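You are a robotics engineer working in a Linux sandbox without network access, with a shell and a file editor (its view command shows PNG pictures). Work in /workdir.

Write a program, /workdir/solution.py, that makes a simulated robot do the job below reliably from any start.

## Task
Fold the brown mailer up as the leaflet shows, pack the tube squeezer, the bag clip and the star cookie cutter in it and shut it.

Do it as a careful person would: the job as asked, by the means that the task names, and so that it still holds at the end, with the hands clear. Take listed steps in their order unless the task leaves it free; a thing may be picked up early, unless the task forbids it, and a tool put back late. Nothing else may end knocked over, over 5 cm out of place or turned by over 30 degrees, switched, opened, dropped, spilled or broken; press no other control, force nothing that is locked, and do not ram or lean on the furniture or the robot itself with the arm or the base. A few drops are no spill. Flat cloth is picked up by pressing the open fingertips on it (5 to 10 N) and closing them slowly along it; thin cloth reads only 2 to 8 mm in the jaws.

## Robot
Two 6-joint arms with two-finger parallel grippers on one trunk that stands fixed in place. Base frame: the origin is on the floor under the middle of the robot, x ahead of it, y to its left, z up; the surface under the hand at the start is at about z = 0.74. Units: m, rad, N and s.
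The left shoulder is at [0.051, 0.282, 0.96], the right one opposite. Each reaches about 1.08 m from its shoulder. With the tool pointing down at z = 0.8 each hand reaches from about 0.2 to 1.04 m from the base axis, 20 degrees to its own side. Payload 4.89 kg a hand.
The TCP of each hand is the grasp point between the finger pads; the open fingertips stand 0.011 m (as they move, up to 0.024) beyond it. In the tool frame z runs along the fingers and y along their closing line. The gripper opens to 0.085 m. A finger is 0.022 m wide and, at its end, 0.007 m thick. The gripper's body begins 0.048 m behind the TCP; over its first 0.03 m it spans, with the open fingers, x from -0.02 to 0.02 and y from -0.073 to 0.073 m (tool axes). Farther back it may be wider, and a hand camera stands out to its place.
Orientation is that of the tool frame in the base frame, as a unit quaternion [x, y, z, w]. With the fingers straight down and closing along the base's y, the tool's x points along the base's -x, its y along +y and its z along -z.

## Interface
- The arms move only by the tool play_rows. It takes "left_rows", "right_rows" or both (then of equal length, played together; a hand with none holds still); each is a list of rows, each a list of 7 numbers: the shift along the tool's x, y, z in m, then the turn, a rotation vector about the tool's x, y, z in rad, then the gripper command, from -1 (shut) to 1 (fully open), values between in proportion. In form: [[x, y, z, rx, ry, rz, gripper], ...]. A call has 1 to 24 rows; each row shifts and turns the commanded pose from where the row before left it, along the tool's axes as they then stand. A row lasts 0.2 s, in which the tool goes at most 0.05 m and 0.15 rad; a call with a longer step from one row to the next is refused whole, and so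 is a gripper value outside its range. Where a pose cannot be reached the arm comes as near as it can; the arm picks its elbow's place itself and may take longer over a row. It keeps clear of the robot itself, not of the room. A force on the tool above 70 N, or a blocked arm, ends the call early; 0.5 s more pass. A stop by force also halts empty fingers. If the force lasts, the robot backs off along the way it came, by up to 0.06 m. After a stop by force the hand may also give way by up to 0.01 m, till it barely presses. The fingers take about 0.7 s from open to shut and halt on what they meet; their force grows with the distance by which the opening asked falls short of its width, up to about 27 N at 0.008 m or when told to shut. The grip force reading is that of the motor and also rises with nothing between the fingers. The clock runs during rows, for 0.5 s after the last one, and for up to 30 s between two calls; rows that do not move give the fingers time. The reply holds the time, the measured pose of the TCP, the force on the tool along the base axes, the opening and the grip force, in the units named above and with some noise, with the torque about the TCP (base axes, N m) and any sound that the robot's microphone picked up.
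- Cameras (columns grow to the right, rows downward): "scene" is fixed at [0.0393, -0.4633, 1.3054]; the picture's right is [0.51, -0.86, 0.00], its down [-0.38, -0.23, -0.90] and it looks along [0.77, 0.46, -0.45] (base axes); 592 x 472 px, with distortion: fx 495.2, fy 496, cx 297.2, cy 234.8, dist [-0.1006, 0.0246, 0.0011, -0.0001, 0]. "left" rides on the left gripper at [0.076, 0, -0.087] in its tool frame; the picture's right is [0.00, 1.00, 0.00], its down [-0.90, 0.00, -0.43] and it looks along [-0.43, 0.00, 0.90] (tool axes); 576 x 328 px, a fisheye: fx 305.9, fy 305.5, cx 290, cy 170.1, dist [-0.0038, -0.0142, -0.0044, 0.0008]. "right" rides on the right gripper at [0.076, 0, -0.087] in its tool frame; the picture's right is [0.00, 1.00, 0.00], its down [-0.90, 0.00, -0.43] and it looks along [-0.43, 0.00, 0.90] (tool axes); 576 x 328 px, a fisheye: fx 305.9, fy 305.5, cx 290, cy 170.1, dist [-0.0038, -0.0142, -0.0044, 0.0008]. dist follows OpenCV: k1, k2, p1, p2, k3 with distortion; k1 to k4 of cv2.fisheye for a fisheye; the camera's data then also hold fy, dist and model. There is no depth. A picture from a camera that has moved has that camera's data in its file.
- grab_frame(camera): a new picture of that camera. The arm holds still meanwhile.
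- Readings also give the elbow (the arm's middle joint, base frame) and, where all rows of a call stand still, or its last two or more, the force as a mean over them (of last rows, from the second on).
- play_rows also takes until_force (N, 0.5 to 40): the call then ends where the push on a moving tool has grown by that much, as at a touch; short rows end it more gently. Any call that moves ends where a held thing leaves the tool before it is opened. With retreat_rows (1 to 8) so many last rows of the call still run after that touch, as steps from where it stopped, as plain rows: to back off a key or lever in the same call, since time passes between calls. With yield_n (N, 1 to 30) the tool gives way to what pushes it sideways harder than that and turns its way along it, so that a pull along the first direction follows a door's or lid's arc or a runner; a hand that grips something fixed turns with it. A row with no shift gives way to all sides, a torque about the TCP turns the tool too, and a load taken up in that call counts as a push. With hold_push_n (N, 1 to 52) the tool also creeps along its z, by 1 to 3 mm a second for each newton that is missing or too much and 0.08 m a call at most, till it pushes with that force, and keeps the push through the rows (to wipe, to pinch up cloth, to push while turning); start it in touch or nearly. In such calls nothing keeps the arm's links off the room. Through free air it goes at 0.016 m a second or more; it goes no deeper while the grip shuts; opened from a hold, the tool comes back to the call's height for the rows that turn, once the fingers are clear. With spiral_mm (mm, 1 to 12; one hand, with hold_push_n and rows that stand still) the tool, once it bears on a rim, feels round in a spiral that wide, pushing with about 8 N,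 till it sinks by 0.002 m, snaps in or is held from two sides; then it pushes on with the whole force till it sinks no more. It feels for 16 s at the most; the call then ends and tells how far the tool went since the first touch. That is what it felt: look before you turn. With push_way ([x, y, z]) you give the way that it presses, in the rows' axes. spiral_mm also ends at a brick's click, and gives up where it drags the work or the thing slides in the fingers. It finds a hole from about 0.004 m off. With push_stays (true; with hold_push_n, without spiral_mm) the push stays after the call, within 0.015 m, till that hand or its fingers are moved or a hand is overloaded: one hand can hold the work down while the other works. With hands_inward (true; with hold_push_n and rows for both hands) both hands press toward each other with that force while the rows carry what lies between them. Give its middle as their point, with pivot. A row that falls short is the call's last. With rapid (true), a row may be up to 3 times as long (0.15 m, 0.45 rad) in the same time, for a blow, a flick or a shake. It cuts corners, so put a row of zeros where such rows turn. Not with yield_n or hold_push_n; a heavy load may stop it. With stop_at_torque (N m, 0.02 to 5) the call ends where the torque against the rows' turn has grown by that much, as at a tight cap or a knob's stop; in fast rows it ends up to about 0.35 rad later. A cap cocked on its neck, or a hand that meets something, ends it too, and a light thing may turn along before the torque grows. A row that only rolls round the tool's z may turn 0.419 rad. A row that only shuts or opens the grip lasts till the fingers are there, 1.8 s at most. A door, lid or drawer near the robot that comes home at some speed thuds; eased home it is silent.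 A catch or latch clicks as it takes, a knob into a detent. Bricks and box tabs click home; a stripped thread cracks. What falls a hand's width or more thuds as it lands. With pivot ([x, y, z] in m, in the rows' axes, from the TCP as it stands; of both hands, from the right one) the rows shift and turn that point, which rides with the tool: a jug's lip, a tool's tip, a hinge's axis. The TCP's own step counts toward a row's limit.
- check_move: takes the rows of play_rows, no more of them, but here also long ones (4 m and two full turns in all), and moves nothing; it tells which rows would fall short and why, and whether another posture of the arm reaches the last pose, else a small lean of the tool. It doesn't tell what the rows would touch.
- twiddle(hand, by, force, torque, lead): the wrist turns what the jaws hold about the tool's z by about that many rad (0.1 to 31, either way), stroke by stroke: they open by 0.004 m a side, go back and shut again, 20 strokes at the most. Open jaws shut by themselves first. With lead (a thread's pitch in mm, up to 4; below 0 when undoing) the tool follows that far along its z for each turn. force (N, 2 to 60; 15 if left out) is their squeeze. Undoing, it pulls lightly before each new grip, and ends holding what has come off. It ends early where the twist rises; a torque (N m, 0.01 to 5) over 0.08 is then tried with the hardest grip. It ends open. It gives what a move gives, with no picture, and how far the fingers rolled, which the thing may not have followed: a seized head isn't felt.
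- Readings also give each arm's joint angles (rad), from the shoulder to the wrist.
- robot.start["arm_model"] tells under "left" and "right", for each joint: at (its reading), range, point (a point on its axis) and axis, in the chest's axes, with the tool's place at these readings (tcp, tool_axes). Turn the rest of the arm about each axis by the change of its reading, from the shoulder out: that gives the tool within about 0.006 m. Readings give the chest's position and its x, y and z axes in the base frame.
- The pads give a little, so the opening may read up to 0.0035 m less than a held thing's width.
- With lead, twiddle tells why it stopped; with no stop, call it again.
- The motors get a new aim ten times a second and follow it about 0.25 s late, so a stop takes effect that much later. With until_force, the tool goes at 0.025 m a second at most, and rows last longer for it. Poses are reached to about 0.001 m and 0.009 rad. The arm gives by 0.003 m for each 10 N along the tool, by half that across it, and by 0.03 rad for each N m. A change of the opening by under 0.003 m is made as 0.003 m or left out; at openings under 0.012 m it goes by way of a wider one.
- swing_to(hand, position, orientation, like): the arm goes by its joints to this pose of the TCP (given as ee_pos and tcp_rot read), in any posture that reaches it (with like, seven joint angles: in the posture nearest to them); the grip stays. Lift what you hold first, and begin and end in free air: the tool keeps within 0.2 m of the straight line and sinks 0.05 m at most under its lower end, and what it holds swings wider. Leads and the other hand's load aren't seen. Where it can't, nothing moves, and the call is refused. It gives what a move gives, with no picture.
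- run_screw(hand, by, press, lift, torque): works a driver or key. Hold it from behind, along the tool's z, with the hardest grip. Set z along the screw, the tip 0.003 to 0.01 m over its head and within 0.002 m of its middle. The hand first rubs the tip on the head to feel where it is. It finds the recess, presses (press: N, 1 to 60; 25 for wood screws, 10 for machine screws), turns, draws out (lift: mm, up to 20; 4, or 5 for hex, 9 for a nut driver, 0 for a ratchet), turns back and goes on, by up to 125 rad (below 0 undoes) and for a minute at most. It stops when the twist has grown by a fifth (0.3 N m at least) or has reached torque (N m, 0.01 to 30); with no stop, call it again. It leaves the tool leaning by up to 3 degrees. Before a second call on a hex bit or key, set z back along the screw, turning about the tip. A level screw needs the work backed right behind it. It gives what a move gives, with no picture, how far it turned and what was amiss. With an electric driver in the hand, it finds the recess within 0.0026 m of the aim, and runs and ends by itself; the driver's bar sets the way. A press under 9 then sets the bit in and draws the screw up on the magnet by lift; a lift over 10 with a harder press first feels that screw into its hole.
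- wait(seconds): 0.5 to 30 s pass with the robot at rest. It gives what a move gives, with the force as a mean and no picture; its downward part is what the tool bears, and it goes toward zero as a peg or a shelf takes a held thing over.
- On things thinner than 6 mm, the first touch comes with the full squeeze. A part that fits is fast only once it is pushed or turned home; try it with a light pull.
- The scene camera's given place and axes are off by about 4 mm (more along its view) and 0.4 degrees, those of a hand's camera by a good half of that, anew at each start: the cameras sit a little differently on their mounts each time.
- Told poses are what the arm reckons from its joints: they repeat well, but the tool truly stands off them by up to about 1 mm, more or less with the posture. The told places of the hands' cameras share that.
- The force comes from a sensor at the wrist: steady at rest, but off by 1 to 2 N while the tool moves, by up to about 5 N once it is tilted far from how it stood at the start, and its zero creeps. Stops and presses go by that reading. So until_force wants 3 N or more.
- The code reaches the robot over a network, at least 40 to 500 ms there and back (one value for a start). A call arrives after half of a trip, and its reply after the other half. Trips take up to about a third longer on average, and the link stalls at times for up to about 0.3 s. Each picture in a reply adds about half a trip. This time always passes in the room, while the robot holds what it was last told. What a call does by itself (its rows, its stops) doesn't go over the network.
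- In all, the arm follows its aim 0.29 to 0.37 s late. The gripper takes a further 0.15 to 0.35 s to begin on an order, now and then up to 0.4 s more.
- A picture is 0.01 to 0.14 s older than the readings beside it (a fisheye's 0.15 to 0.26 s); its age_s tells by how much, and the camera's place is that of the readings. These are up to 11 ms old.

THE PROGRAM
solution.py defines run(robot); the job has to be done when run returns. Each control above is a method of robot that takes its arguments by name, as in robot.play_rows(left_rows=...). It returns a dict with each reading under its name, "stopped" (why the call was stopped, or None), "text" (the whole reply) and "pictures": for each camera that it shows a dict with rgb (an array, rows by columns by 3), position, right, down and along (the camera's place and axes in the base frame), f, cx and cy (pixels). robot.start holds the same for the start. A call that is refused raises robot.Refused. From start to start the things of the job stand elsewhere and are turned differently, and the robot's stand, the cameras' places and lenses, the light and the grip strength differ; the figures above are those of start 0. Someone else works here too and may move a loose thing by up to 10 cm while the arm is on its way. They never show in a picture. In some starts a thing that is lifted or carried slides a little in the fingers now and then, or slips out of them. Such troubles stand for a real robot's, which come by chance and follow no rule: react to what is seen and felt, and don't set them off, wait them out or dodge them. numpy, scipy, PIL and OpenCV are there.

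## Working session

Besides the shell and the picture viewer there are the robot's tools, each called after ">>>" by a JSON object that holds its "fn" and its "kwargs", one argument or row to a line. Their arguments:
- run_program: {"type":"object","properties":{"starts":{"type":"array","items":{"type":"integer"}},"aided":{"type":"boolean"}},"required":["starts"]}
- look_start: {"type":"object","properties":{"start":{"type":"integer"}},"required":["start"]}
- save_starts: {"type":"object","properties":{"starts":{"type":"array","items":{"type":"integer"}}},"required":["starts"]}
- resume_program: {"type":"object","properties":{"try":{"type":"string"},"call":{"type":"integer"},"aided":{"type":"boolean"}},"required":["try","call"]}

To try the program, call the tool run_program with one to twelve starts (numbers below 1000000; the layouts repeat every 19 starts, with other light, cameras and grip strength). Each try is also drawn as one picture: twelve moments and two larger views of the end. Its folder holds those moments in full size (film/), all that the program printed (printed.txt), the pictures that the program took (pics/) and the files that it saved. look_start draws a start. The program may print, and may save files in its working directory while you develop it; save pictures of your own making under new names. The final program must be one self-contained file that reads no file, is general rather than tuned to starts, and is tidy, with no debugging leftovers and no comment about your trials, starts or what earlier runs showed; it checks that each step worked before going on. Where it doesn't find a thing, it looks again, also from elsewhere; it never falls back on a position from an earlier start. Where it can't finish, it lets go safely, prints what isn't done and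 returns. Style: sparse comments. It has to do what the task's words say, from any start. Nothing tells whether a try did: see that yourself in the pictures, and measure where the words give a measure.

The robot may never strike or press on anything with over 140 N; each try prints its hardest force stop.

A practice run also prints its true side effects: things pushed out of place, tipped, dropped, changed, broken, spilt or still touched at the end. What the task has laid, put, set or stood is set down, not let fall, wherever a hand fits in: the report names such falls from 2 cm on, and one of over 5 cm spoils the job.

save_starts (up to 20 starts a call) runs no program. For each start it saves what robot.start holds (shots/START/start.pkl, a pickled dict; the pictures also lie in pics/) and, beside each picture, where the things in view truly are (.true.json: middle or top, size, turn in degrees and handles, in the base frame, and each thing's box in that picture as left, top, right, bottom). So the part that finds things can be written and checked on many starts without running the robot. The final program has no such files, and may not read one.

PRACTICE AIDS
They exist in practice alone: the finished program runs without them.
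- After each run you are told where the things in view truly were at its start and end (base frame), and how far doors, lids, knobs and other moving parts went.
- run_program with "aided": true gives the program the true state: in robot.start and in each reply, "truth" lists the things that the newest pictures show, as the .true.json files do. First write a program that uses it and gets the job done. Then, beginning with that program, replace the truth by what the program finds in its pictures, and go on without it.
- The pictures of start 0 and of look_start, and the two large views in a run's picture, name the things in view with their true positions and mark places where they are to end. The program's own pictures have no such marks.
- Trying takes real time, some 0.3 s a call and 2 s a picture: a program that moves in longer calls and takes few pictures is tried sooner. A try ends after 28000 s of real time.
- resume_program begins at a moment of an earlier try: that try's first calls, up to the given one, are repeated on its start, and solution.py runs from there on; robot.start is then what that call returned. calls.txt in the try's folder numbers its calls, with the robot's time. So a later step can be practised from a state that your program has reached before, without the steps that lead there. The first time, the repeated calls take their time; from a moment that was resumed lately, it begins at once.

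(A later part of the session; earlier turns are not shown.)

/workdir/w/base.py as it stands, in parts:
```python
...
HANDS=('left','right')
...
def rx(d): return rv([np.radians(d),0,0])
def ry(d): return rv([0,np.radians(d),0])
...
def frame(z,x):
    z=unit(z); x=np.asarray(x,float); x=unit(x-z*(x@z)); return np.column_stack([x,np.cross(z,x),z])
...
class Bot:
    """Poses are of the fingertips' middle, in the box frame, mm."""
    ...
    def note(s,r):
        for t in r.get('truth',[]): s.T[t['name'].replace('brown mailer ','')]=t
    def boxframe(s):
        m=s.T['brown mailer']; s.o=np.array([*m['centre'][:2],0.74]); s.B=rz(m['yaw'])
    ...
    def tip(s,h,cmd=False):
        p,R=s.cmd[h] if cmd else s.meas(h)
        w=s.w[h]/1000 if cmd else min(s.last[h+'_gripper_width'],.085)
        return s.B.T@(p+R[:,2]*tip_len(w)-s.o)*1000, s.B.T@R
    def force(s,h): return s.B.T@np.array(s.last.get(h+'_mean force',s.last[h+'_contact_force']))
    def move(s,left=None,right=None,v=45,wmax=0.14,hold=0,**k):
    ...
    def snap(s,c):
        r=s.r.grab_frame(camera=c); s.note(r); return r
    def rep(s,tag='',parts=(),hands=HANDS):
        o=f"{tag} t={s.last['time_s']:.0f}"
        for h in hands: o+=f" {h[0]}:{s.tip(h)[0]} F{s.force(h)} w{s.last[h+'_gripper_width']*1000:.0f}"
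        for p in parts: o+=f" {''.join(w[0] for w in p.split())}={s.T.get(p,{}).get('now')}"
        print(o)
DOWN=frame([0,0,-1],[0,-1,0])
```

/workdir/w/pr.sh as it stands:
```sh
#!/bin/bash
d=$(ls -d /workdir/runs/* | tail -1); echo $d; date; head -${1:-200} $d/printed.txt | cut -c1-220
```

```bash
/workdir/w/pr.sh 24
```

```text
/workdir/runs/010_start4
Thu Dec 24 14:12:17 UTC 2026
NOTE ['stopped in row 12 (left hand): touch']
still t=8 l:[-15.3  34.9   7.4] F[-1.  -5.7 20.7] w85 r:[  60.3 -150.5   80.3] F[ 0.2 -0.1  0. ] w50
down 0.8 t=12 r:[ 25.  -95.3   4.6] F[-0.1 -0.3 -0.3] w50
down 0.10000000000000009 t=14 r:[ 25.5 -94.4   4. ] F[-0.2  0.5  1. ] w50
in -107.0 t=22 r:[ 26.  -85.1   3.7] F[ 1.5 -8.6  0.7] w52 fw=-0.0
lift 5 t=24 r:[ 25.9 -84.8   8.1] F[ 0.7 -8.5 -1.5] w51 fw=3.8
lift 10 t=26 r:[ 26.  -84.3  13.4] F[ 0.8 -8.1 -1.7] w52 fw=5.3
lift 20 t=27 r:[ 26.  -82.7  24.4] F[  3.  -10.8  -1.1] w52 fw=8.8
lift 30 t=28 r:[ 26.1 -79.7  33.7] F[  2.6 -12.7   0.3] w52 fw=12.8
lift 40 t=30 r:[ 25.9 -71.1  43.9] F[ 1.6 -9.9  1. ] w52 fw=34.5
lift 50 t=31 r:[ 25.3 -60.1  51.4] F[ 0.4 -0.8 -0.2] w50 fw=13.8
back 40 t=33 r:[ 26.  -68.3  43.7] F[-0.7  0.2 -0.2] w50 fw=13.8
back 30 t=34 r:[ 25.4 -74.4  34.2] F[-0.2 -0.2 -0. ] w50 fw=13.8
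back 20 t=36 r:[ 25.8 -78.5  25. ] F[-0.5 -0.4 -0. ] w50 fw=13.8
free t=37 r:[  25.6 -105.5   33.5] F[ 0.2 -0.6 -0.3] w50 fw=13.8
under t=41 r:[  25.6 -110.2   11. ] F[-0.4 -9.6  2. ] w0 fw=16.3
lift 35 t=42 r:[ 26.1 -98.9  22.1] F[  4.1 -14.9   4.9] w0 fw=27.5
lift 53 t=44 r:[ 26.  -89.5  34.4] F[  4.  -13.7   5.7] w0 fw=41.3
lift 70 t=45 r:[ 25.5 -78.8  44. ] F[  2.2 -10.9   7.4] w0 fw=55.0
   back 60 t=47 r:[ 25.8 -84.5  39. ] F[ 3.2 -9.2  7.8] w0 fw=48.3
   back 50 t=48 r:[ 25.8 -90.1  33.8] F[  2.3 -10.4   7.5] w0 fw=41.0
   back 40 t=50 r:[ 26.1 -95.4  26.7] F[  2.6 -12.2   7.8] w0 fw=33.1
   back 30 t=51 r:[ 25.9 -99.7  19.7] F[  3.9 -15.1   7.7] w0 fw=25.4
   back 15 t=52 r:[  26.5 -101.7    5.8] F[  4.6 -14.4   5.2] w0 fw=11.6
```

```bash
cd /workdir; cat >> w/base.py <<'E'
Z=np.array([0,0,1.0])
def sc(a): a=np.radians(a); return np.sin(a),np.cos(a)
class Crease:
    """hinge point, outward direction of the flat panel, its length, parent's inner normal"""
    def __init__(s,h,out,L,up=Z): s.h=np.array(h,float); s.out=np.array(out,float); s.L=L; s.up=np.array(up,float)
    def u(s,a): sn,cs=sc(a); return cs*s.out+sn*s.up
    def n(s,a): return s.u(a+90)
    def tool(s,tilt,xdir):
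        z=-s.u(90-tilt); return frame(z,xdir)
    def corner(s,a,tilt,depth):
        if a>=90-tilt: return s.h+(s.L-depth)*s.u(a)-1.5*s.n(a)
        return s.h+s.L*s.u(a)-1.5*s.n(a)-depth*s.u(90-tilt)
    def pad(s,c,tilt,xdir,W):
        return (c+W/2*s.n(90-tilt),s.tool(tilt,xdir),W)
    def push(s,a,tilt,depth,xdir,W): return s.pad(s.corner(a,tilt,depth),tilt,xdir,W)
def press(b,h,p,R,w,mm=9):
    p=np.array(p,float)
    b.move(**{h:(p+[0,0,15],R,w)})
    b.move(**{h:(p+[0,0,-5],R,w)},until_force=8,v=1.5)
    b.move(**{h:(b.tip(h,True)[0]+[0,0,-mm],R)},hold=2)
def prise(b,h,c,xdir,P,top=22,F=7):
    W=40; H=(h,)
    at=lambda r,z: c.pad(c.h+c.out*r+Z*(z-c.h[2]),8,xdir,W)
    b.move(**{h:at(c.L+7,30)})
    b.move(**{h:at(c.L+7,5)},hold=2); f0=b.force(h)
    for z in np.arange(1,-4,-0.7):
        b.move(**{h:at(c.L+7,z)},hold=2)
        if b.force(h)[2]-f0[2]>1.0: break
    for r in np.arange(c.L+1,c.L-12,-1.5):
        b.move(**{h:at(r,z)},hold=2)
        if (b.force(h)-f0)@c.out>F: break
    b.rep(f'in {r} {z:.1f}',P,H)
    b.move(**{h:[at(r-c.L*(1-sc(a)[1]),z+c.L*sc(a)[0]) for a in np.linspace(0,top,7)[1:]]},hold=2); b.rep('lift',P,H)
    b.move(**{h:at(c.L+8,z+c.L*sc(top)[0]-5)},hold=2); b.rep('free',P,H)
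    return z
E
cat w/base.py > solution.py; cat >> solution.py <<'E'
def run(robot):
    b=Bot(robot); b.boxframe()
    X=[1,0,0]
    L=rx(-30)@frame([0,0,-1],[0,-1,0])
    c=Crease([25,-51.5,1.5],[0,-1,0],62.5)
    b.move(left=([-15,12,60],L,85),right=([60,-150,80],c.tool(8,X),40))
    press(b,'left',[-15,12,5],L,85,10); b.rep('hold')
    P=('front wall',); H=('right',)
    b.snap('scene');b.snap('right')
    z=prise(b,'right',c,X,P)
    b.move(right=c.pad(np.array([25,-122,z+3]),25,X,30),hold=2); b.rep('low',P,H)
    def sweep(a0,a1):
        n=int(abs(a1-a0)/8)+1
        b.move(right=[c.push(a,25,min(12,3+max(0,a-7)*0.5),X,30) for a in np.linspace(a0,a1,n+1)],hold=2)
        b.rep(f'to {a1}',P,H)
    a0=6
    for top in (30,45,60,90,120,140,160):
        if top==120:
            b.move(left=([-15,12,30],L,85)); press(b,'left',[-15,90,5],L,85,10)
            b.snap('scene'); b.boxframe()
        sweep(a0,top)
        a0=max(6,top*0.4-8)
        sweep(top,top-10); sweep(top-10,a0)
        if top==90:
            sweep(a0,top)
            b.last=robot.wait(seconds=30); b.note(b.last); b.rep('wait',P,H)
            sweep(top,a0)
    b.last=robot.wait(seconds=10); b.note(b.last); b.rep('wait',P,H)
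    b.last=robot.wait(seconds=30); b.note(b.last); b.rep('wait',P,H)
    b.snap('scene'); b.snap('right'); b.rep('end',P)
E
```

```text
(no output)
```

>>> {"fn": "run_program", "kwargs": {
  "starts": [4],
  "aided": true
}}

```text
start 4: the program ran to its end; ended at 173 s after 53 calls; force stops 0; side effects: post mailer back is still touched; picture: runs/011_start4/film.png
truly, at the start (base frame, m): brown mailer middle [0.616, -0.037, 0.741], turned -101.0 degrees; tube squeezer middle [0.724, -0.266, 0.748], turned 28.0 degrees; brown mailer inside top [0.62, -0.038, 0.743], turned -101.0 degrees; bag clip middle [0.76, 0.167, 0.748], turned 44.0 degrees; star cookie cutter middle [0.602, 0.307, 0.748], turned 109.0 degrees; brown mailer right inner wall middle [0.58, -0.228, 0.741], turned to -0.0 degrees (shut 90.0, open 0.0); brown mailer right wall top middle [0.586, -0.194, 0.741], turned to -0.0 degrees (shut 90.0, open 0.0); brown mailer right front ear middle [0.515, -0.133, 0.741], turned to -0.0 degrees (shut 90.0, open 0.0); brown mailer right outer wall middle [0.593, -0.16, 0.741], turned to -0.0 degrees (shut 90.0, open 0.0); brown mailer left inner wall middle [0.653, 0.153, 0.741], turned to -0.0 degrees (shut 90.0, open 0.0); brown mailer right back ear middle [0.675, -0.163, 0.741], turned to 0.0 degrees (shut 90.0, open 0.0); brown mailer left wall top middle [0.647, 0.119, 0.741], turned to -0.0 degrees (shut 90.0, open 0.0); brown mailer left front ear middle [0.558, 0.088, 0.741], turned to -0.0 degrees (shut 90.0, open 0.0); brown mailer left outer wall middle [0.64, 0.085, 0.741], turned to -0.0 degrees (shut 90.0, open 0.0); brown mailer front wall middle [0.535, -0.022, 0.741], turned to 0.0 degrees (shut 90.0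, open 0.0); brown mailer left back ear middle [0.718, 0.058, 0.741], turned to 0.0 degrees (shut 90.0, open 0.0)
truly, at the end (base frame, m): brown mailer middle [0.619, -0.038, 0.742], turned -101.0 degrees; tube squeezer middle [0.724, -0.266, 0.748], turned 28.0 degrees; brown mailer inside top [0.623, -0.039, 0.743], turned -101.0 degrees; bag clip middle [0.76, 0.167, 0.748], turned 44.0 degrees; star cookie cutter middle [0.602, 0.307, 0.748], turned 109.0 degrees; brown mailer back wall middle [0.7, -0.054, 0.741], turned to -0.0 degrees (shut 90.0, open 0.0); brown mailer front wall middle [0.538, -0.023, 0.742], turned to 0.0 degrees (shut 90.0, open 0.0); brown mailer lid middle [0.78, -0.069, 0.741], turned to 0.1 degrees (shut 90.0, open 0.0); brown mailer left back ear middle [0.72, 0.057, 0.742], turned to 0.2 degrees (shut 90.0, open 0.0); brown mailer right front ear middle [0.517, -0.133, 0.742], turned to -0.0 degrees (shut 90.0, open 0.0); brown mailer left lid wing middle [0.8, 0.034, 0.742], turned to 0.2 degrees (shut 90.0, open 0.0); brown mailer right back ear middle [0.677, -0.164, 0.742], turned to 0.1 degrees (shut 90.0, open 0.0); brown mailer right lid wing middle [0.76, -0.173, 0.742], turned to 0.1 degrees (shut 90.0, open 0.0); brown mailer left outer wall middle [0.642, 0.084, 0.742], turned to 0.0 degrees (shut 90.0, open 0.0); brown mailer right outer wall middle [0.595, -0.161, 0.742], turned to 0.0 degrees (shut 90.0, open 0.0); brown mailer tuck flap middle [0.857, -0.084, 0.742], turned to -0.0 degrees (shut 90.0, open 0.0)
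truly, parts that move: brown mailer right inner wall turns from 90 (shut) to 0 (open) degrees: -0 at the start, -0 to -0 on the way, -0 at the end; brown mailer right wall top turns from 90 (shut) to 0 (open) degrees: -0 at the start, -0 to -0 on the way, -0 at the end; brown mailer right front ear turns from 90 (shut) to 0 (open) degrees: -0 at the start, -0 to -0 on the way, -0 at the end; brown mailer right outer wall turns from 90 (shut) to 0 (open) degrees: -0 at the start, -0 to -0 on the way, 0 at the end; brown mailer left inner wall turns from 90 (shut) to 0 (open) degrees: -0 at the start, -0 to -0 on the way, -0 at the end; brown mailer right back ear turns from 90 (shut) to 0 (open) degrees: 0 at the start, 0 to 0.1 on the way, 0.1 at the end; brown mailer left wall top turns from 90 (shut) to 0 (open) degrees: -0 at the start, -0 to -0 on the way, -0 at the end; brown mailer left front ear turns from 90 (shut) to 0 (open) degrees: -0 at the start, -0 to -0 on the way, 0 at the end
NOTE ['stopped in row 13 (left hand): touch']
hold t=9 l:[-15.1  11.7   7.3] F[-1.7 -6.6 23.7] w85 r:[  59.6 -150.6   80.5] F[ 0.  -0.1 -0. ] w41
in 56.0 -0.4 t=25 r:[ 24.4 -90.9   3.2] F[ 0.9 -7.2  0.8] w41 fw=0.0
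lift t=27 r:[ 24.3 -84.1  26.4] F[ 0.3 -0.4 -0.6] w41 fw=0.1
free t=29 r:[  24.1 -103.1   21.1] F[-0.5 -0.2 -0.1] w41 fw=0.1
low t=31 r:[  23.8 -108.9    9. ] F[-0.1  0.2 -0.3] w30 fw=0.1
to 30 t=33 r:[ 24.6 -88.8  27.4] F[-0.4  0.2 -0.8] w30 fw=0.1
to 20 t=35 r:[ 24.1 -93.7  19.4] F[-0.3 -0.1 -0.3] w30 fw=0.1
to 6 t=37 r:[ 24.4 -99.7  10.7] F[-0.2 -0.2 -0.6] w30 fw=0.1
to 45 t=39 r:[ 23.7 -78.7  40.5] F[-0.2  0.1 -0.7] w30 fw=0.1
to 35 t=41 r:[ 24.3 -85.9  31.9] F[-0.2  0.  -0.3] w30 fw=0.1
to 10.0 t=43 r:[ 24.7 -98.6  13.3] F[-0.1  0.1  0.1] w30 fw=0.1
to 60 t=46 r:[ 24.8 -66.1  50.5] F[ 0.1 -0.2 -0.8] w30 fw=0.1
to 50 t=48 r:[ 24.5 -74.4  44.4] F[-0.   0.4 -0.5] w30 fw=0.1
to 16.0 t=50 r:[ 24.3 -96.2  17.1] F[ 0.2  0.6 -0.3] w30 fw=0.1
to 90 t=54 r:[ 24.1 -40.5  58.8] F[ 0.2  0.3 -0.3] w30 fw=0.1
to 80 t=56 r:[ 24.3 -49.1  57.7] F[-0.  -0.3 -0.4] w30 fw=0.1
to 28.0 t=58 r:[ 24.1 -89.6  25.4] F[-0.4  0.1 -0.5] w30 fw=0.1
to 90 t=62 r:[ 24.3 -40.2  59. ] F[-0.2 -0.2 -0.2] w30 fw=0.1
wait t=92 r:[ 24.3 -40.3  59. ] F[ 0.  -0.3 -0.2] w30 fw=0.1
to 28.0 t=95 r:[ 24.4 -89.4  25.5] F[-0.4  0.3 -0.2] w30 fw=0.1
NOTE ['stopped in row 13 (left hand): touch']
to 120 t=106 r:[ 24.3 -14.9  53.2] F[-0.3 -0.1 -0.8] w30 fw=0.1
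to 110 t=108 r:[ 24.3 -22.9  56.9] F[ 0.9 -0.1 -0.5] w30 fw=0.1
to 40.0 t=112 r:[ 24.4 -82.7  37.1] F[-0.3 -0.1 -0.2] w30 fw=0.1
to 140 t=116 r:[23.9 -1.2 42.3] F[-0.5  0.1 -0.1] w30 fw=0.1
to 130 t=118 r:[24.2 -7.3 48.8] F[-0.2  0.1 -0.5] w30 fw=0.1
to 48.0 t=121 r:[ 24.7 -76.7  43.8] F[-0.1  0.2 -0.1] w30 fw=0.1
to 160 t=126 r:[23.8  8.1 27.5] F[ 0.1 -0.  -0.4] w30 fw=0.1
to 150 t=127 r:[23.8  4.5 35.5] F[-0.1  0.3 -0.6] w30 fw=0.1
to 56.0 t=131 r:[ 24.4 -69.4  48.9] F[-0.   0.2 -0.5] w30 fw=0.1
wait t=142 r:[ 24.4 -69.4  49. ] F[ 0.   0.4 -0.4] w30 fw=0.1
wait t=173 r:[ 24.4 -69.4  49. ] F[-0.1  0.4 -0.4] w30 fw=0.0
end t=173 l:[-15.   88.5   7.3] F[-0.3 -2.8 22.2] w85 r:[ 24.4 -69.4  49. ] F[-0.1  0.4 -0.4] w30 fw=0.0
```

```bash
cd /workdir; cat >> w/base.py <<'E'
def side(c,corner,tilt,W,flip=1):
    z=-c.u(90-tilt); n=c.n(90-tilt)
    return (corner-11*n,frame(z,-n*flip),W)
def prise2(b,h,c,P,top=22,F=8,W=85,flip=1,steps=6,slow=False):
    H=(h,)
    at=lambda r,z: side(c,c.h+c.out*r+Z*(z-c.h[2]),0,W,flip)
    b.move(**{h:at(c.L+5,30)})
    b.move(**{h:at(c.L+5,5)},hold=2); f0=b.force(h)
    for z in np.arange(1,-4,-0.7):
        b.move(**{h:at(c.L+5,z)},hold=2)
        if b.force(h)[2]-f0[2]>1.5: break
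    b.rep(f'table {z:.1f}',P,H)
    for r in np.arange(c.L+1,c.L-12,-1.0):
        b.move(**{h:at(r,z)},hold=2); b.rep(f'in {r}',P,H)
        if (b.force(h)-f0)@c.out>F: break
    path=[at(r-c.L*(1-sc(a)[1]),z+c.L*sc(a)[0]) for a in np.linspace(0,top,steps+1)[1:]]
    if slow:
        for q in path: b.move(**{h:q},hold=2); b.rep('lift',P,H)
    else: b.move(**{h:path},hold=2); b.rep('lift',P,H)
    b.move(**{h:at(c.L+8,z+c.L*sc(top)[0]-5)},hold=2); b.rep('free',P,H)
    return z
E
cat w/base.py > solution.py; cat >> solution.py <<'E'
def run(robot):
    b=Bot(robot); b.boxframe()
    X=[1,0,0]
    L=rx(-30)@frame([0,0,-1],[0,-1,0])
    c=Crease([0,-51.5,1.5],[0,-1,0],62.5)
    b.move(left=([0,12,60],L,85),right=([0,-150,80],DOWN,85))
    press(b,'left',[0,12,5],L,85,10); b.rep('hold')
    P=('front wall',); H=('right',)
    b.snap('scene');b.snap('right')
    z=prise2(b,'right',c,P,top=25)
    if b.T['front wall']['now']<2: return
    b.move(right=side(c,np.array([0,-120,z+1.5]),0,85),hold=2); b.rep('low',P,H)
    def q(a):
        tilt=np.clip((a-5)*1.5,0,30); depth=np.clip(5+(a-15)*0.3,5,12)
        return side(c,c.corner(a,tilt,depth)-c.out*np.interp(a,[15,45],[4,0]),tilt,85)
    def sweep(a0,a1):
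        n=int(abs(a1-a0)/6)+1
        b.move(right=[q(a) for a in np.linspace(a0,a1,n+1)],hold=2)
        b.rep(f'to {a1}',P,H)
    a0=6
    for top in (15,30,45,60,90,120,140,160):
        if top==120:
            b.move(left=([0,12,30],L,85)); press(b,'left',[0,100,5],L,85,10)
            b.snap('scene'); b.boxframe()
        sweep(a0,top); a0=top
        if top<40: continue
        a0=max(6,top*0.4-8)
        sweep(top,top-10); sweep(top-10,a0)
        if top==90:
            sweep(a0,top)
            b.last=robot.wait(seconds=30); b.note(b.last); b.rep('wait',P,H)
            sweep(top,a0)
        if b.T['front wall']['now']<10: return
    b.last=robot.wait(seconds=10); b.note(b.last); b.rep('wait',P,H)
    b.last=robot.wait(seconds=30); b.note(b.last); b.rep('wait',P,H)
    b.snap('scene'); b.snap('right'); b.rep('end',P)
E
```

```text
(no output)
```

>>> {"fn": "run_program", "kwargs": {
  "starts": [4],
  "aided": true
}}

```text
start 4: the program ran to its end; ended at 30 s after 20 calls; force stops 0; side effects: post mailer is still touched; picture: runs/012_start4/film.png
truly, at the start (base frame, m): brown mailer middle [0.616, -0.037, 0.741], turned -101.0 degrees; tube squeezer middle [0.724, -0.266, 0.748], turned 28.0 degrees; brown mailer inside top [0.62, -0.038, 0.743], turned -101.0 degrees; bag clip middle [0.76, 0.167, 0.748], turned 44.0 degrees; star cookie cutter middle [0.602, 0.307, 0.748], turned 109.0 degrees; brown mailer right inner wall middle [0.58, -0.228, 0.741], turned to -0.0 degrees (shut 90.0, open 0.0); brown mailer right wall top middle [0.586, -0.194, 0.741], turned to -0.0 degrees (shut 90.0, open 0.0); brown mailer right front ear middle [0.515, -0.133, 0.741], turned to -0.0 degrees (shut 90.0, open 0.0);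 brown mailer right outer wall middle [0.593, -0.16, 0.741], turned to -0.0 degrees (shut 90.0, open 0.0); brown mailer left inner wall middle [0.653, 0.153, 0.741], turned to -0.0 degrees (shut 90.0, open 0.0); brown mailer right back ear middle [0.675, -0.163, 0.741], turned to 0.0 degrees (shut 90.0, open 0.0); brown mailer left wall top middle [0.647, 0.119, 0.741], turned to -0.0 degrees (shut 90.0, open 0.0); brown mailer left front ear middle [0.558, 0.088, 0.741], turned to -0.0 degrees (shut 90.0, open 0.0); brown mailer left outer wall middle [0.64, 0.085, 0.741], turned to -0.0 degrees (shut 90.0, open 0.0); brown mailer front wall middle [0.535, -0.022, 0.741], turned to 0.0 degrees (shut 90.0, open 0.0); brown mailer left back ear middle [0.718, 0.058, 0.741], turned to 0.0 degrees (shut 90.0, open 0.0)
truly, at the end (base frame, m): brown mailer middle [0.619, -0.038, 0.741], turned -101.0 degrees; tube squeezer middle [0.724, -0.266, 0.748], turned 28.0 degrees; brown mailer inside top [0.623, -0.039, 0.743], turned -101.0 degrees; bag clip middle [0.76, 0.167, 0.748], turned 44.0 degrees; star cookie cutter middle [0.602, 0.307, 0.748], turned 109.0 degrees; brown mailer front wall middle [0.538, -0.023, 0.742], turned to 0.2 degrees (shut 90.0, open 0.0); brown mailer back wall middle [0.7, -0.054, 0.741], turned to 0.0 degrees (shut 90.0, open 0.0); brown mailer left outer wall middle [0.642, 0.085, 0.741], turned to 0.0 degrees (shut 90.0, open 0.0); brown mailer right outer wall middle [0.595, -0.161, 0.741], turned to 0.0 degrees (shut 90.0, open 0.0); brown mailer left front ear middle [0.56, 0.088, 0.742], turned to 0.0 degrees (shut 90.0, open 0.0); brown mailer right front ear middle [0.517, -0.133, 0.742], turned to 0.0 degrees (shut 90.0, open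 0.0); brown mailer left back ear middle [0.72, 0.057, 0.742], turned to 0.0 degrees (shut 90.0, open 0.0); brown mailer right back ear middle [0.678, -0.164, 0.742], turned to 0.0 degrees (shut 90.0, open 0.0); brown mailer lid middle [0.78, -0.069, 0.741], turned to -0.0 degrees (shut 90.0, open 0.0); brown mailer left wall top middle [0.649, 0.119, 0.742], turned to -0.0 degrees (shut 90.0, open 0.0); brown mailer right wall top middle [0.589, -0.195, 0.742], turned to -0.0 degrees (shut 90.0, open 0.0)
truly, parts that move: brown mailer right inner wall turns from 90 (shut) to 0 (open) degrees: -0 at the start, -0 to -0 on the way, -0 at the end; brown mailer right wall top turns from 90 (shut) to 0 (open) degrees: -0 at the start, -0 to -0 on the way, -0 at the end; brown mailer right front ear turns from 90 (shut) to 0 (open) degrees: -0 at the start, -0 to -0 on the way, 0 at the end; brown mailer right outer wall turns from 90 (shut) to 0 (open) degrees: -0 at the start, -0 to -0 on the way, 0 at the end; brown mailer left inner wall turns from 90 (shut) to 0 (open) degrees: -0 at the start, -0 to -0 on the way, -0 at the end; brown mailer right back ear turns from 90 (shut) to 0 (open) degrees: 0 at the start, 0 to 0 on the way, 0 at the end; brown mailer left wall top turns from 90 (shut) to 0 (open) degrees: -0 at the start, -0 to -0 on the way, -0 at the end; brown mailer left front ear turns from 90 (shut) to 0 (open) degrees: -0 at the start, -0 to -0 on the way, 0 at the end
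NOTE ['stopped in row 13 (left hand): touch']
hold t=8 l:[-0.2 11.5  7.4] F[-2.2 -6.6 23.4] w85 r:[   0.5 -150.1   79.9] F[-0.1 -0.2  0.3] w85
table -1.1 t=17 r:[   0.4 -130.1   -0.3] F[-1.2 -1.   2.3] w85 fw=0.0
in 63.5 t=19 r:[   0.3 -126.9   -0.3] F[-0.4 -1.8  2. ] w85 fw=0.0
in 62.5 t=20 r:[   0.5 -125.8   -0.2] F[-0.6 -1.8  1.8] w85 fw=0.0
in 61.5 t=22 r:[   0.9 -124.5   -0.2] F[-0.5 -2.   2.2] w85 fw=-0.0
in 60.5 t=23 r:[   0.9 -124.4   -0.2] F[-0.7 -4.   2.4] w85 fw=-0.0
in 59.5 t=25 r:[   0.8 -124.3   -0.2] F[ 1.2 -6.   3.1] w85 fw=-0.0
in 58.5 t=26 r:[   0.6 -123.5   -0.2] F[ 0.7 -8.5  3.8] w85 fw=-0.0
lift t=28 r:[   0.2 -114.8   24.9] F[-0.4  0.1 -0.4] w85 fw=0.2
free t=30 r:[   0.8 -132.8   20.2] F[-0.1 -0.5 -0. ] w85 fw=0.2
```

```bash
cd /workdir; cat >> w/base.py <<'E'
def press(b,h,p,R,w,mm=9,side=(0,0,0)):
    p=np.array(p,float)
    b.move(**{h:(p+[0,0,15],R,w)})
    b.move(**{h:(p+[0,0,-5],R,w)},until_force=8,v=1.5)
    b.move(**{h:(b.tip(h,True)[0]+[0,0,-mm]+np.array(side),R)},hold=2)
def prise2(b,h,c,P,top=22,F=8,W=85,flip=1,steps=6,slow=False):
    H=HANDS
    at=lambda r,z: side(c,c.h+c.out*r+Z*(z-c.h[2]),0,W,flip)
    b.move(**{h:at(c.L+5,30)})
    b.move(**{h:at(c.L+5,5)},hold=2); f0=b.force(h)
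    for z in np.arange(1,-4,-0.7):
        b.move(**{h:at(c.L+5,z)},hold=2)
        if b.force(h)[2]-f0[2]>1.5: break
    b.rep(f'table {z:.1f}',P,H)
    for r in np.arange(c.L+1,c.L-12,-1.0):
        b.move(**{h:at(r,z)},hold=2); b.rep(f'in {r}',P,H)
        if (b.force(h)-f0)@c.out>F: break
    path=[at(r-c.L*(1-sc(a)[1]),z+c.L*sc(a)[0]) for a in (1,2,3,4,6,8,12,16,20,25)]
    for q in path: b.move(**{h:q},hold=2); b.rep('lift',P,H)
    b.move(**{h:at(c.L+8,z+c.L*sc(top)[0]-5)},hold=2); b.rep('free',P,H)
    return z
E
python3 - <<'E'
s=open('/workdir/solution.py').read()
s=s[s.index('def run(robot)'):].replace("press(b,'left',[0,12,5],L,85,10)","press(b,'left',[0,12,5],L,85,10,[0,-3.5,0])")
open('/workdir/solution.py','w').write(open('/workdir/w/base.py').read()+s)
E
```

```text
(no output)
```

>>> {"fn": "run_program", "kwargs": {
  "starts": [4],
  "aided": true
}}

```text
start 4: the program ran to its end; ended at 182 s after 62 calls; force stops 0; side effects: none; picture: runs/013_start4/film.png
truly, at the start (base frame, m): brown mailer middle [0.616, -0.037, 0.741], turned -101.0 degrees; tube squeezer middle [0.724, -0.266, 0.748], turned 28.0 degrees; brown mailer inside top [0.62, -0.038, 0.743], turned -101.0 degrees; bag clip middle [0.76, 0.167, 0.748], turned 44.0 degrees; star cookie cutter middle [0.602, 0.307, 0.748], turned 109.0 degrees; brown mailer right inner wall middle [0.58, -0.228, 0.741], turned to -0.0 degrees (shut 90.0, open 0.0); brown mailer right wall top middle [0.586, -0.194, 0.741], turned to -0.0 degrees (shut 90.0, open 0.0); brown mailer right front ear middle [0.515, -0.133, 0.741], turned to -0.0 degrees (shut 90.0, open 0.0); brown mailer right outer wall middle [0.593, -0.16, 0.741], turned to -0.0 degrees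 (shut 90.0, open 0.0); brown mailer left inner wall middle [0.653, 0.153, 0.741], turned to -0.0 degrees (shut 90.0, open 0.0); brown mailer right back ear middle [0.675, -0.163, 0.741], turned to 0.0 degrees (shut 90.0, open 0.0); brown mailer left wall top middle [0.647, 0.119, 0.741], turned to -0.0 degrees (shut 90.0, open 0.0); brown mailer left front ear middle [0.558, 0.088, 0.741], turned to -0.0 degrees (shut 90.0, open 0.0); brown mailer left outer wall middle [0.64, 0.085, 0.741], turned to -0.0 degrees (shut 90.0, open 0.0); brown mailer front wall middle [0.535, -0.022, 0.741], turned to 0.0 degrees (shut 90.0, open 0.0); brown mailer left back ear middle [0.718, 0.058, 0.741], turned to 0.0 degrees (shut 90.0, open 0.0)
truly, at the end (base frame, m): brown mailer middle [0.678, -0.049, 0.742], turned -101.0 degrees; tube squeezer middle [0.724, -0.266, 0.748], turned 28.0 degrees; brown mailer inside top [0.682, -0.049, 0.743], turned -101.0 degrees; bag clip middle [0.783, 0.166, 0.748], turned 69.0 degrees; star cookie cutter middle [0.602, 0.307, 0.748], turned 109.0 degrees; brown mailer back wall middle [0.759, -0.065, 0.742], turned to 0.2 degrees (shut 90.0, open 0.0); brown mailer front wall middle [0.608, -0.035, 0.766], turned to 49.9 degrees (shut 90.0, open 0.0); brown mailer right outer wall middle [0.654, -0.171, 0.742], turned to 0.0 degrees (shut 90.0, open 0.0); brown mailer left outer wall middle [0.702, 0.074, 0.742], turned to -0.0 degrees (shut 90.0, open 0.0); brown mailer right back ear middle [0.736, -0.175, 0.742], turned to 0.0 degrees (shut 90.0, open 0.0); brown mailer left back ear middle [0.78, 0.046, 0.742], turned to 0.0 degrees (shut 90.0, open 0.0); brown mailer right front ear middle [0.587, -0.145, 0.765], turned to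 0.0 degrees (shut 90.0, open 0.0); brown mailer left front ear middle [0.63, 0.076, 0.765], turned to 0.0 degrees (shut 90.0, open 0.0); brown mailer lid middle [0.839, -0.08, 0.742], turned to 0.4 degrees (shut 90.0, open 0.0); brown mailer right wall top middle [0.647, -0.205, 0.742], turned to -0.0 degrees (shut 90.0, open 0.0); brown mailer left wall top middle [0.709, 0.108, 0.742], turned to -0.0 degrees (shut 90.0, open 0.0)
truly, parts that move: brown mailer right inner wall turns from 90 (shut) to 0 (open) degrees: -0 at the start, -0 to -0 on the way, -0 at the end; brown mailer right wall top turns from 90 (shut) to 0 (open) degrees: -0 at the start, -0 to -0 on the way, -0 at the end; brown mailer right front ear turns from 90 (shut) to 0 (open) degrees: -0 at the start, -0 to -0 on the way, 0 at the end; brown mailer right outer wall turns from 90 (shut) to 0 (open) degrees: -0 at the start, -0.1 to -0 on the way, 0 at the end; brown mailer left inner wall turns from 90 (shut) to 0 (open) degrees: -0 at the start, -0 to -0 on the way, -0 at the end; brown mailer right back ear turns from 90 (shut) to 0 (open) degrees: 0 at the start, 0 to 0 on the way, 0 at the end; brown mailer left wall top turns from 90 (shut) to 0 (open) degrees: -0 at the start, -0 to -0 on the way, -0 at the end; brown mailer left front ear turns from 90 (shut) to 0 (open) degrees: -0 at the start, -0 to -0 on the way, 0 at the end
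0.   0.2 -0.4] w85 fw=43.2
to 90 t=74 r:[ -0.1 -63.4  47.2] F[-0.5 -3.5  0.6] w85 fw=86.4
wait t=105 r:[  0.  -63.4  47.1] F[-0.3 -3.2  0.7] w85 fw=86.6
to 28.0 t=108 r:[   0.1 -110.2   16.2] F[ 0.5 -0.1 -0.5] w85 fw=49.9
NOTE ['left hand out of reach, approached as far as the arm can: row 2 (row 2: the arm would meet the other arm; short by 0.031 m and 0.0 rad)']
RESYNC left 0.03031292738574728
RESYNC left 0.03506986069199615
NOTE ['left hand out of reach, approached as far as the arm can: row 1 (row 1: the arm would meet the other arm; short by 0.036 m and 0.0 rad)']
RESYNC left 0.03798210209635374
NOTE ['left hand out of reach, approached as far as the arm can: row 1 (row 1: the arm would meet the other arm; short by 0.01 m and 0.0 rad)']
RESYNC left 0.009994338096091347
NOTE ['right hand out of reach, approached as far as the arm can: row 3 (row 3: the arm would meet the other arm; short by 0.003 m and 0.0 rad)']
RESYNC right 0.07072174922140498
to 120 t=120 r:[   0.1 -105.3   21.8] F[-0.2 -0.  -1.4] w85 fw=49.9
to 110 t=122 r:[  0.1 -45.5  43.5] F[-0.1  0.2 -0.8] w85 fw=54.7
NOTE ['right hand out of reach, approached as far as the arm can: row 11 (row 11: the arm would meet the other arm; short by 0.005 m and 0.0 rad)']
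RESYNC right 0.016644102063486432
to 40.0 t=125 r:[  0.8 -91.1  36.1] F[-0.2  0.1 -0.7] w85 fw=49.9
NOTE ['right hand out of reach, approached as far as the arm can: row 1 (row 1: the arm would meet the other arm; short by 0.017 m and 0.0 rad)']
RESYNC right 0.06806924520243914
to 140 t=126 r:[  0.6 -91.   36.3] F[-0.3 -0.5 -0.6] w85 fw=49.9
to 130 t=128 r:[ -0.1 -30.4  35.2] F[-0.  -0.1 -1. ] w85 fw=54.7
NOTE ['right hand out of reach, approached as far as the arm can: row 14 (row 14: the arm would meet the other arm; short by 0.003 m and 0.0 rad)']
RESYNC right 0.009043449249000707
to 48.0 t=132 r:[ -0.1 -91.3  37.2] F[-0.2  0.1 -0.1] w85 fw=49.9
NOTE ['right hand out of reach, approached as far as the arm can: row 1 (row 1: the arm would meet the other arm; short by 0.009 m and 0.0 rad)']
RESYNC right 0.08043624790524433
to 160 t=133 r:[ -0.2 -91.3  37.2] F[-0.3  0.1 -0.3] w85 fw=49.9
to 150 t=135 r:[ -0.3 -17.7  21.9] F[-0.3 -0.2 -1.1] w85 fw=54.7
to 56.0 t=140 r:[ -0.6 -90.5  35.8] F[-0.  0. -0.] w85 fw=49.9
wait t=150 r:[ -0.6 -90.5  35.9] F[-0.1 -0.   0. ] w85 fw=49.9
wait t=181 r:[ -0.6 -90.5  35.9] F[-0.2 -0.   0. ] w85 fw=49.9
end t=181 l:[-0.8 69.  22.9] F[0.3 0.1 1. ] w85 r:[ -0.6 -90.5  35.9] F[-0.2 -0.   0. ] w85 fw=49.9
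```

```bash
/workdir/w/pr.sh 20
```

```text
/workdir/runs/013_start4
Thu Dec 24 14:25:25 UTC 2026
NOTE ['stopped in row 13 (left hand): touch']
hold t=8 l:[-0.2 11.4  7.3] F[-0.6  1.  21.3] w85 r:[   0.6 -150.    79.8] F[-0.1 -0.2  0.3] w85
table -1.1 t=17 l:[-0.2 11.4  7.3] F[-0.5  0.9 21.9] w85 r:[  -0.1 -129.9   -0.3] F[-0.6  0.4  2.6] w85 fw=0.0
in 63.5 t=19 l:[-0.2 11.5  7.3] F[-0.4  1.  21.9] w85 r:[   0.5 -126.3   -0.4] F[-0.9 -2.3  2.7] w85 fw=0.0
in 62.5 t=20 l:[-0.2 11.5  7.3] F[-0.4  1.1 21.8] w85 r:[   0.4 -125.6   -0.3] F[-1.  -2.4  2.9] w85 fw=0.0
in 61.5 t=22 l:[-0.2 11.5  7.3] F[-0.4  1.  21.9] w85 r:[   0.4 -124.9   -0.2] F[-1.  -2.7  3.3] w85 fw=-0.0
in 60.5 t=23 l:[-0.2 11.5  7.3] F[-0.5  1.3 21.6] w85 r:[   0.4 -125.    -0.2] F[ 0.2 -6.2  4.2] w85 fw=-0.0
in 59.5 t=25 l:[-0.2 11.5  7.3] F[-0.3  1.4 21.6] w85 r:[   0.4 -124.9   -0.2] F[-1.5 -8.2  4.3] w85 fw=-0.0
lift t=26 l:[-0.2 11.5  7.3] F[-0.3  1.3 21.8] w85 r:[   0.5 -124.9   -0.2] F[-2.3 -7.8  2. ] w85 fw=0.0
lift t=28 l:[-0.2 11.5  7.3] F[-0.3  1.4 21.8] w85 r:[   0.6 -124.8    0.1] F[-2.6 -7.1 -0.1] w85 fw=0.2
lift t=29 l:[-0.1 11.6  7.3] F[-0.3  1.5 21.8] w85 r:[   0.7 -124.5    1.4] F[-2.5 -7.2 -0.5] w85 fw=1.2
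lift t=30 l:[-0.1 11.6  7.3] F[-0.3  1.5 21.8] w85 r:[   0.8 -124.7    2.2] F[-0.5 -5.5 -1.1] w85 fw=2.2
lift t=32 l:[-0.1 11.6  7.3] F[-0.2  1.7 21.6] w85 r:[   0.9 -124.5    3.7] F[-0.7 -7.9 -1.1] w85 fw=3.7
lift t=33 l:[-0.2 11.7  7.3] F[-0.2  1.8 21.6] w85 r:[   0.8 -124.4    5.3] F[-1.  -7.9 -1. ] w85 fw=5.1
lift t=35 l:[-0.2 11.7  7.3] F[-0.1  1.9 21.6] w85 r:[   1.  -123.6    9.7] F[-1.1 -7.1 -1.9] w85 fw=9.0
lift t=36 l:[-0.2 11.8  7.3] F[-0.1  2.  21.5] w85 r:[   0.7 -122.8   13.7] F[ 0.1 -7.9 -2.6] w85 fw=12.4
lift t=38 l:[-0.1 11.8  7.3] F[ 0.   2.4 21.4] w85 r:[   0.9 -121.9   17.4] F[-1.4 -8.5 -2.2] w85 fw=15.8
lift t=39 l:[-0.1 12.   7.3] F[-0.1  2.8 21.2] w85 r:[   1.  -120.    22.9] F[ 0.6 -9.2 -1.6] w85 fw=20.9
free t=41 l:[-0.2 12.   7.3] F[-0.2  2.5 21.6] w85 r:[   0.3 -133.3   20.4] F[-0.2 -0.4 -0.2] w85 fw=4.6
low t=42 r:[   0.7 -131.1   -0.2] F[-0.7  0.1 -0.2] w85 fw=4.6
```

```bash
/workdir/w/pr.sh 36 | tail -16
```

```text
to 15 t=44 r:[   0.5 -120.9    7.6] F[ 0.8 -8.5 -0.5] w85 fw=13.0
to 30 t=46 r:[   0.1 -112.    17. ] F[  0.5 -10.1  -0.9] w85 fw=26.2
to 45 t=48 r:[   0.3 -102.3   28.2] F[-0.6 -6.2 -0.8] w85 fw=40.9
to 35 t=50 r:[   0.5 -106.9   20.5] F[ 0.4 -2.1 -1.3] w85 fw=33.0
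to 10.0 t=52 r:[   0.6 -119.8    4.4] F[-0.4 -0.4  0. ] w85 fw=18.3
to 60 t=56 r:[  0.6 -88.7  38. ] F[-0.2 -3.9 -1. ] w85 fw=56.9
to 50 t=58 r:[  0.5 -96.4  32.1] F[ 0.5 -1.3 -1.8] w85 fw=47.7
to 16.0 t=61 r:[   1.  -117.7    9.2] F[-0.3 -0.3 -0.8] w85 fw=27.0
to 90 t=65 r:[  0.3 -63.6  47.1] F[-0.2 -3.8  0.6] w85 fw=86.1
to 80 t=67 r:[  0.6 -71.8  45. ] F[-0.2 -1.9 -1. ] w85 fw=76.8
to 28.0 t=70 r:[   0.9 -110.7   16.4] F[-0.   0.2 -0.4] w85 fw=43.2
to 90 t=74 r:[ -0.1 -63.4  47.2] F[-0.5 -3.5  0.6] w85 fw=86.4
wait t=105 r:[  0.  -63.4  47.1] F[-0.3 -3.2  0.7] w85 fw=86.6
to 28.0 t=108 r:[   0.1 -110.2   16.2] F[ 0.5 -0.1 -0.5] w85 fw=49.9
NOTE ['left hand out of reach, approached as far as the arm can: row 2 (row 2: the arm would meet the other arm; short by 0.031 m and 0.0 rad)']
RESYNC left 0.03031292738574728
```

View /workdir/runs/013_start4/film.png

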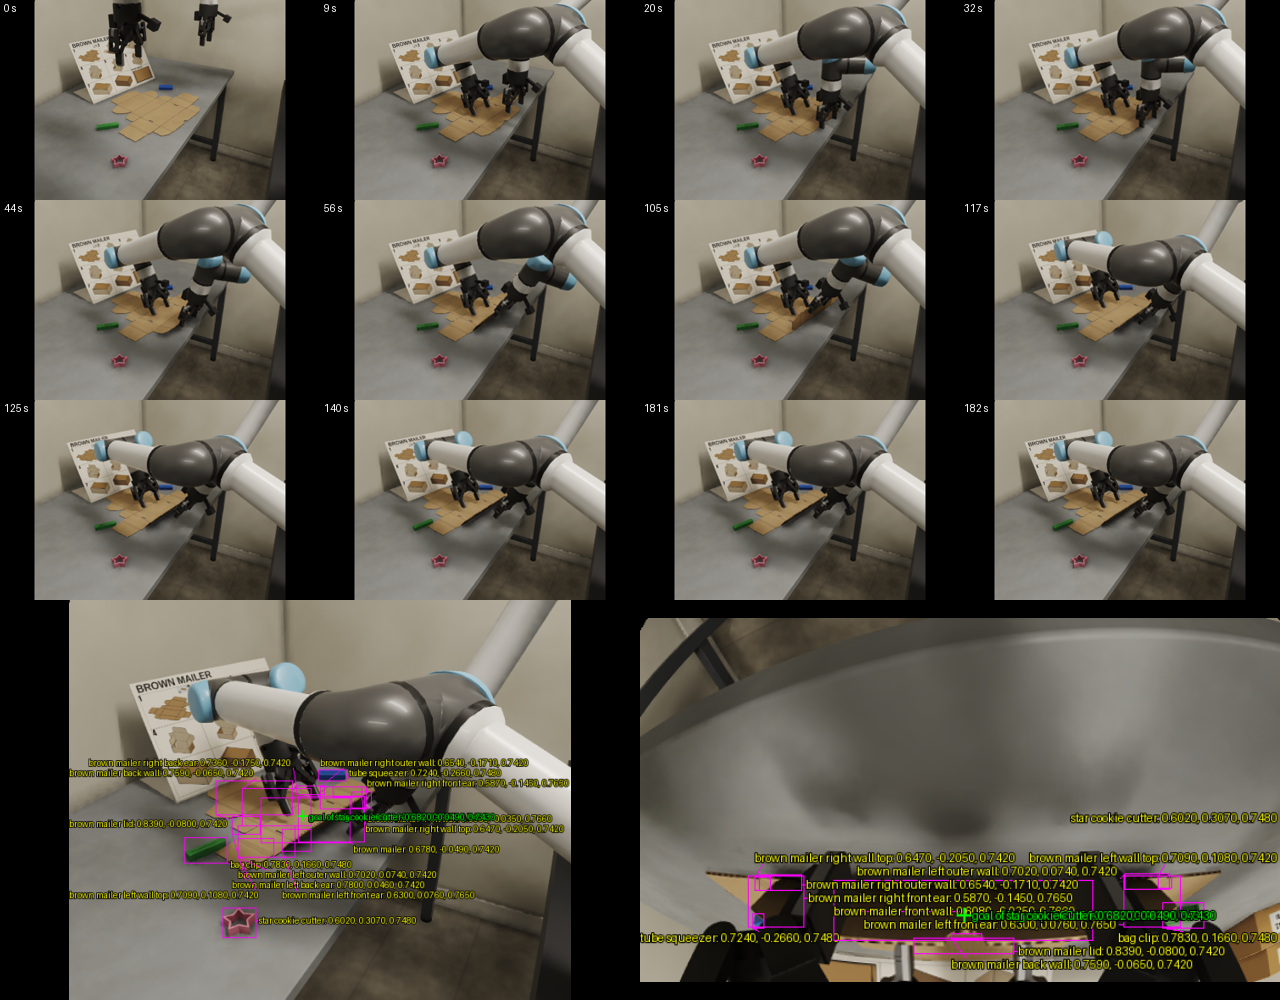

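```bash
cd /workdir; grep -n . runs/013_start4/calls.txt | sed -n '36,44p'; cat w/base.py > solution.py; cat >> solution.py <<'E'
def run(robot):
    b=Bot(robot); b.snap('scene'); b.boxframe()
    c=Crease([0,-51.5,1.5],[0,-1,0],62.5)
    P=('front wall',); H=('right',)
    def q(a):
        tilt=np.interp(a,[5,25,90,150],[0,30,30,10]); depth=np.clip(5+(a-15)*0.3,5,12)
        return side(c,c.corner(a,tilt,depth)-c.out*np.interp(a,[15,45],[4,0]),tilt,85)
    def sweep(a0,a1):
        n=int(abs(a1-a0)/6)+1
        b.move(right=[q(a) for a in np.linspace(a0,a1,n+1)],hold=2)
        b.rep(f'to {a1}',P,H)
    def wait(t):
        t0=time.time()
        while t>0:
            b.last=robot.wait(seconds=min(t,30)); b.note(b.last); t-=30
        b.rep(f'wait real {time.time()-t0:.1f}',P,H)
    b.rep('start',P)
    for t in (30,60,120):
        sweep(40,90); wait(t); sweep(90,40)
    wait(30)
    b.move(right=([60,-130,60],DOWN,85))
    L=ry(-25)@frame([0,0,-1],[-1,0,0])
    b.move(left=([0,12,40],b.tip('left')[1],85))
    b.move(left=([-190,0,60],L,60))
    press(b,'left',[-180,0,5],L,60,10,[2,0,0]); b.rep('hold'); b.snap('scene'); b.boxframe()
    for top in (120,145,170):
        sweep(45,top); sweep(top,50)
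        sweep(45,top); wait(30); sweep(top,50)
    b.snap('scene')
E
```

```text
36:36 57.9 s play_rows
37:37 60.9 s play_rows
38:38 65.2 s play_rows
39:39 67.0 s play_rows
40:40 70.2 s play_rows
41:41 73.9 s play_rows
42:42 104.6 s wait
43:43 108.2 s play_rows
44:44 109.2 s play_rows
```

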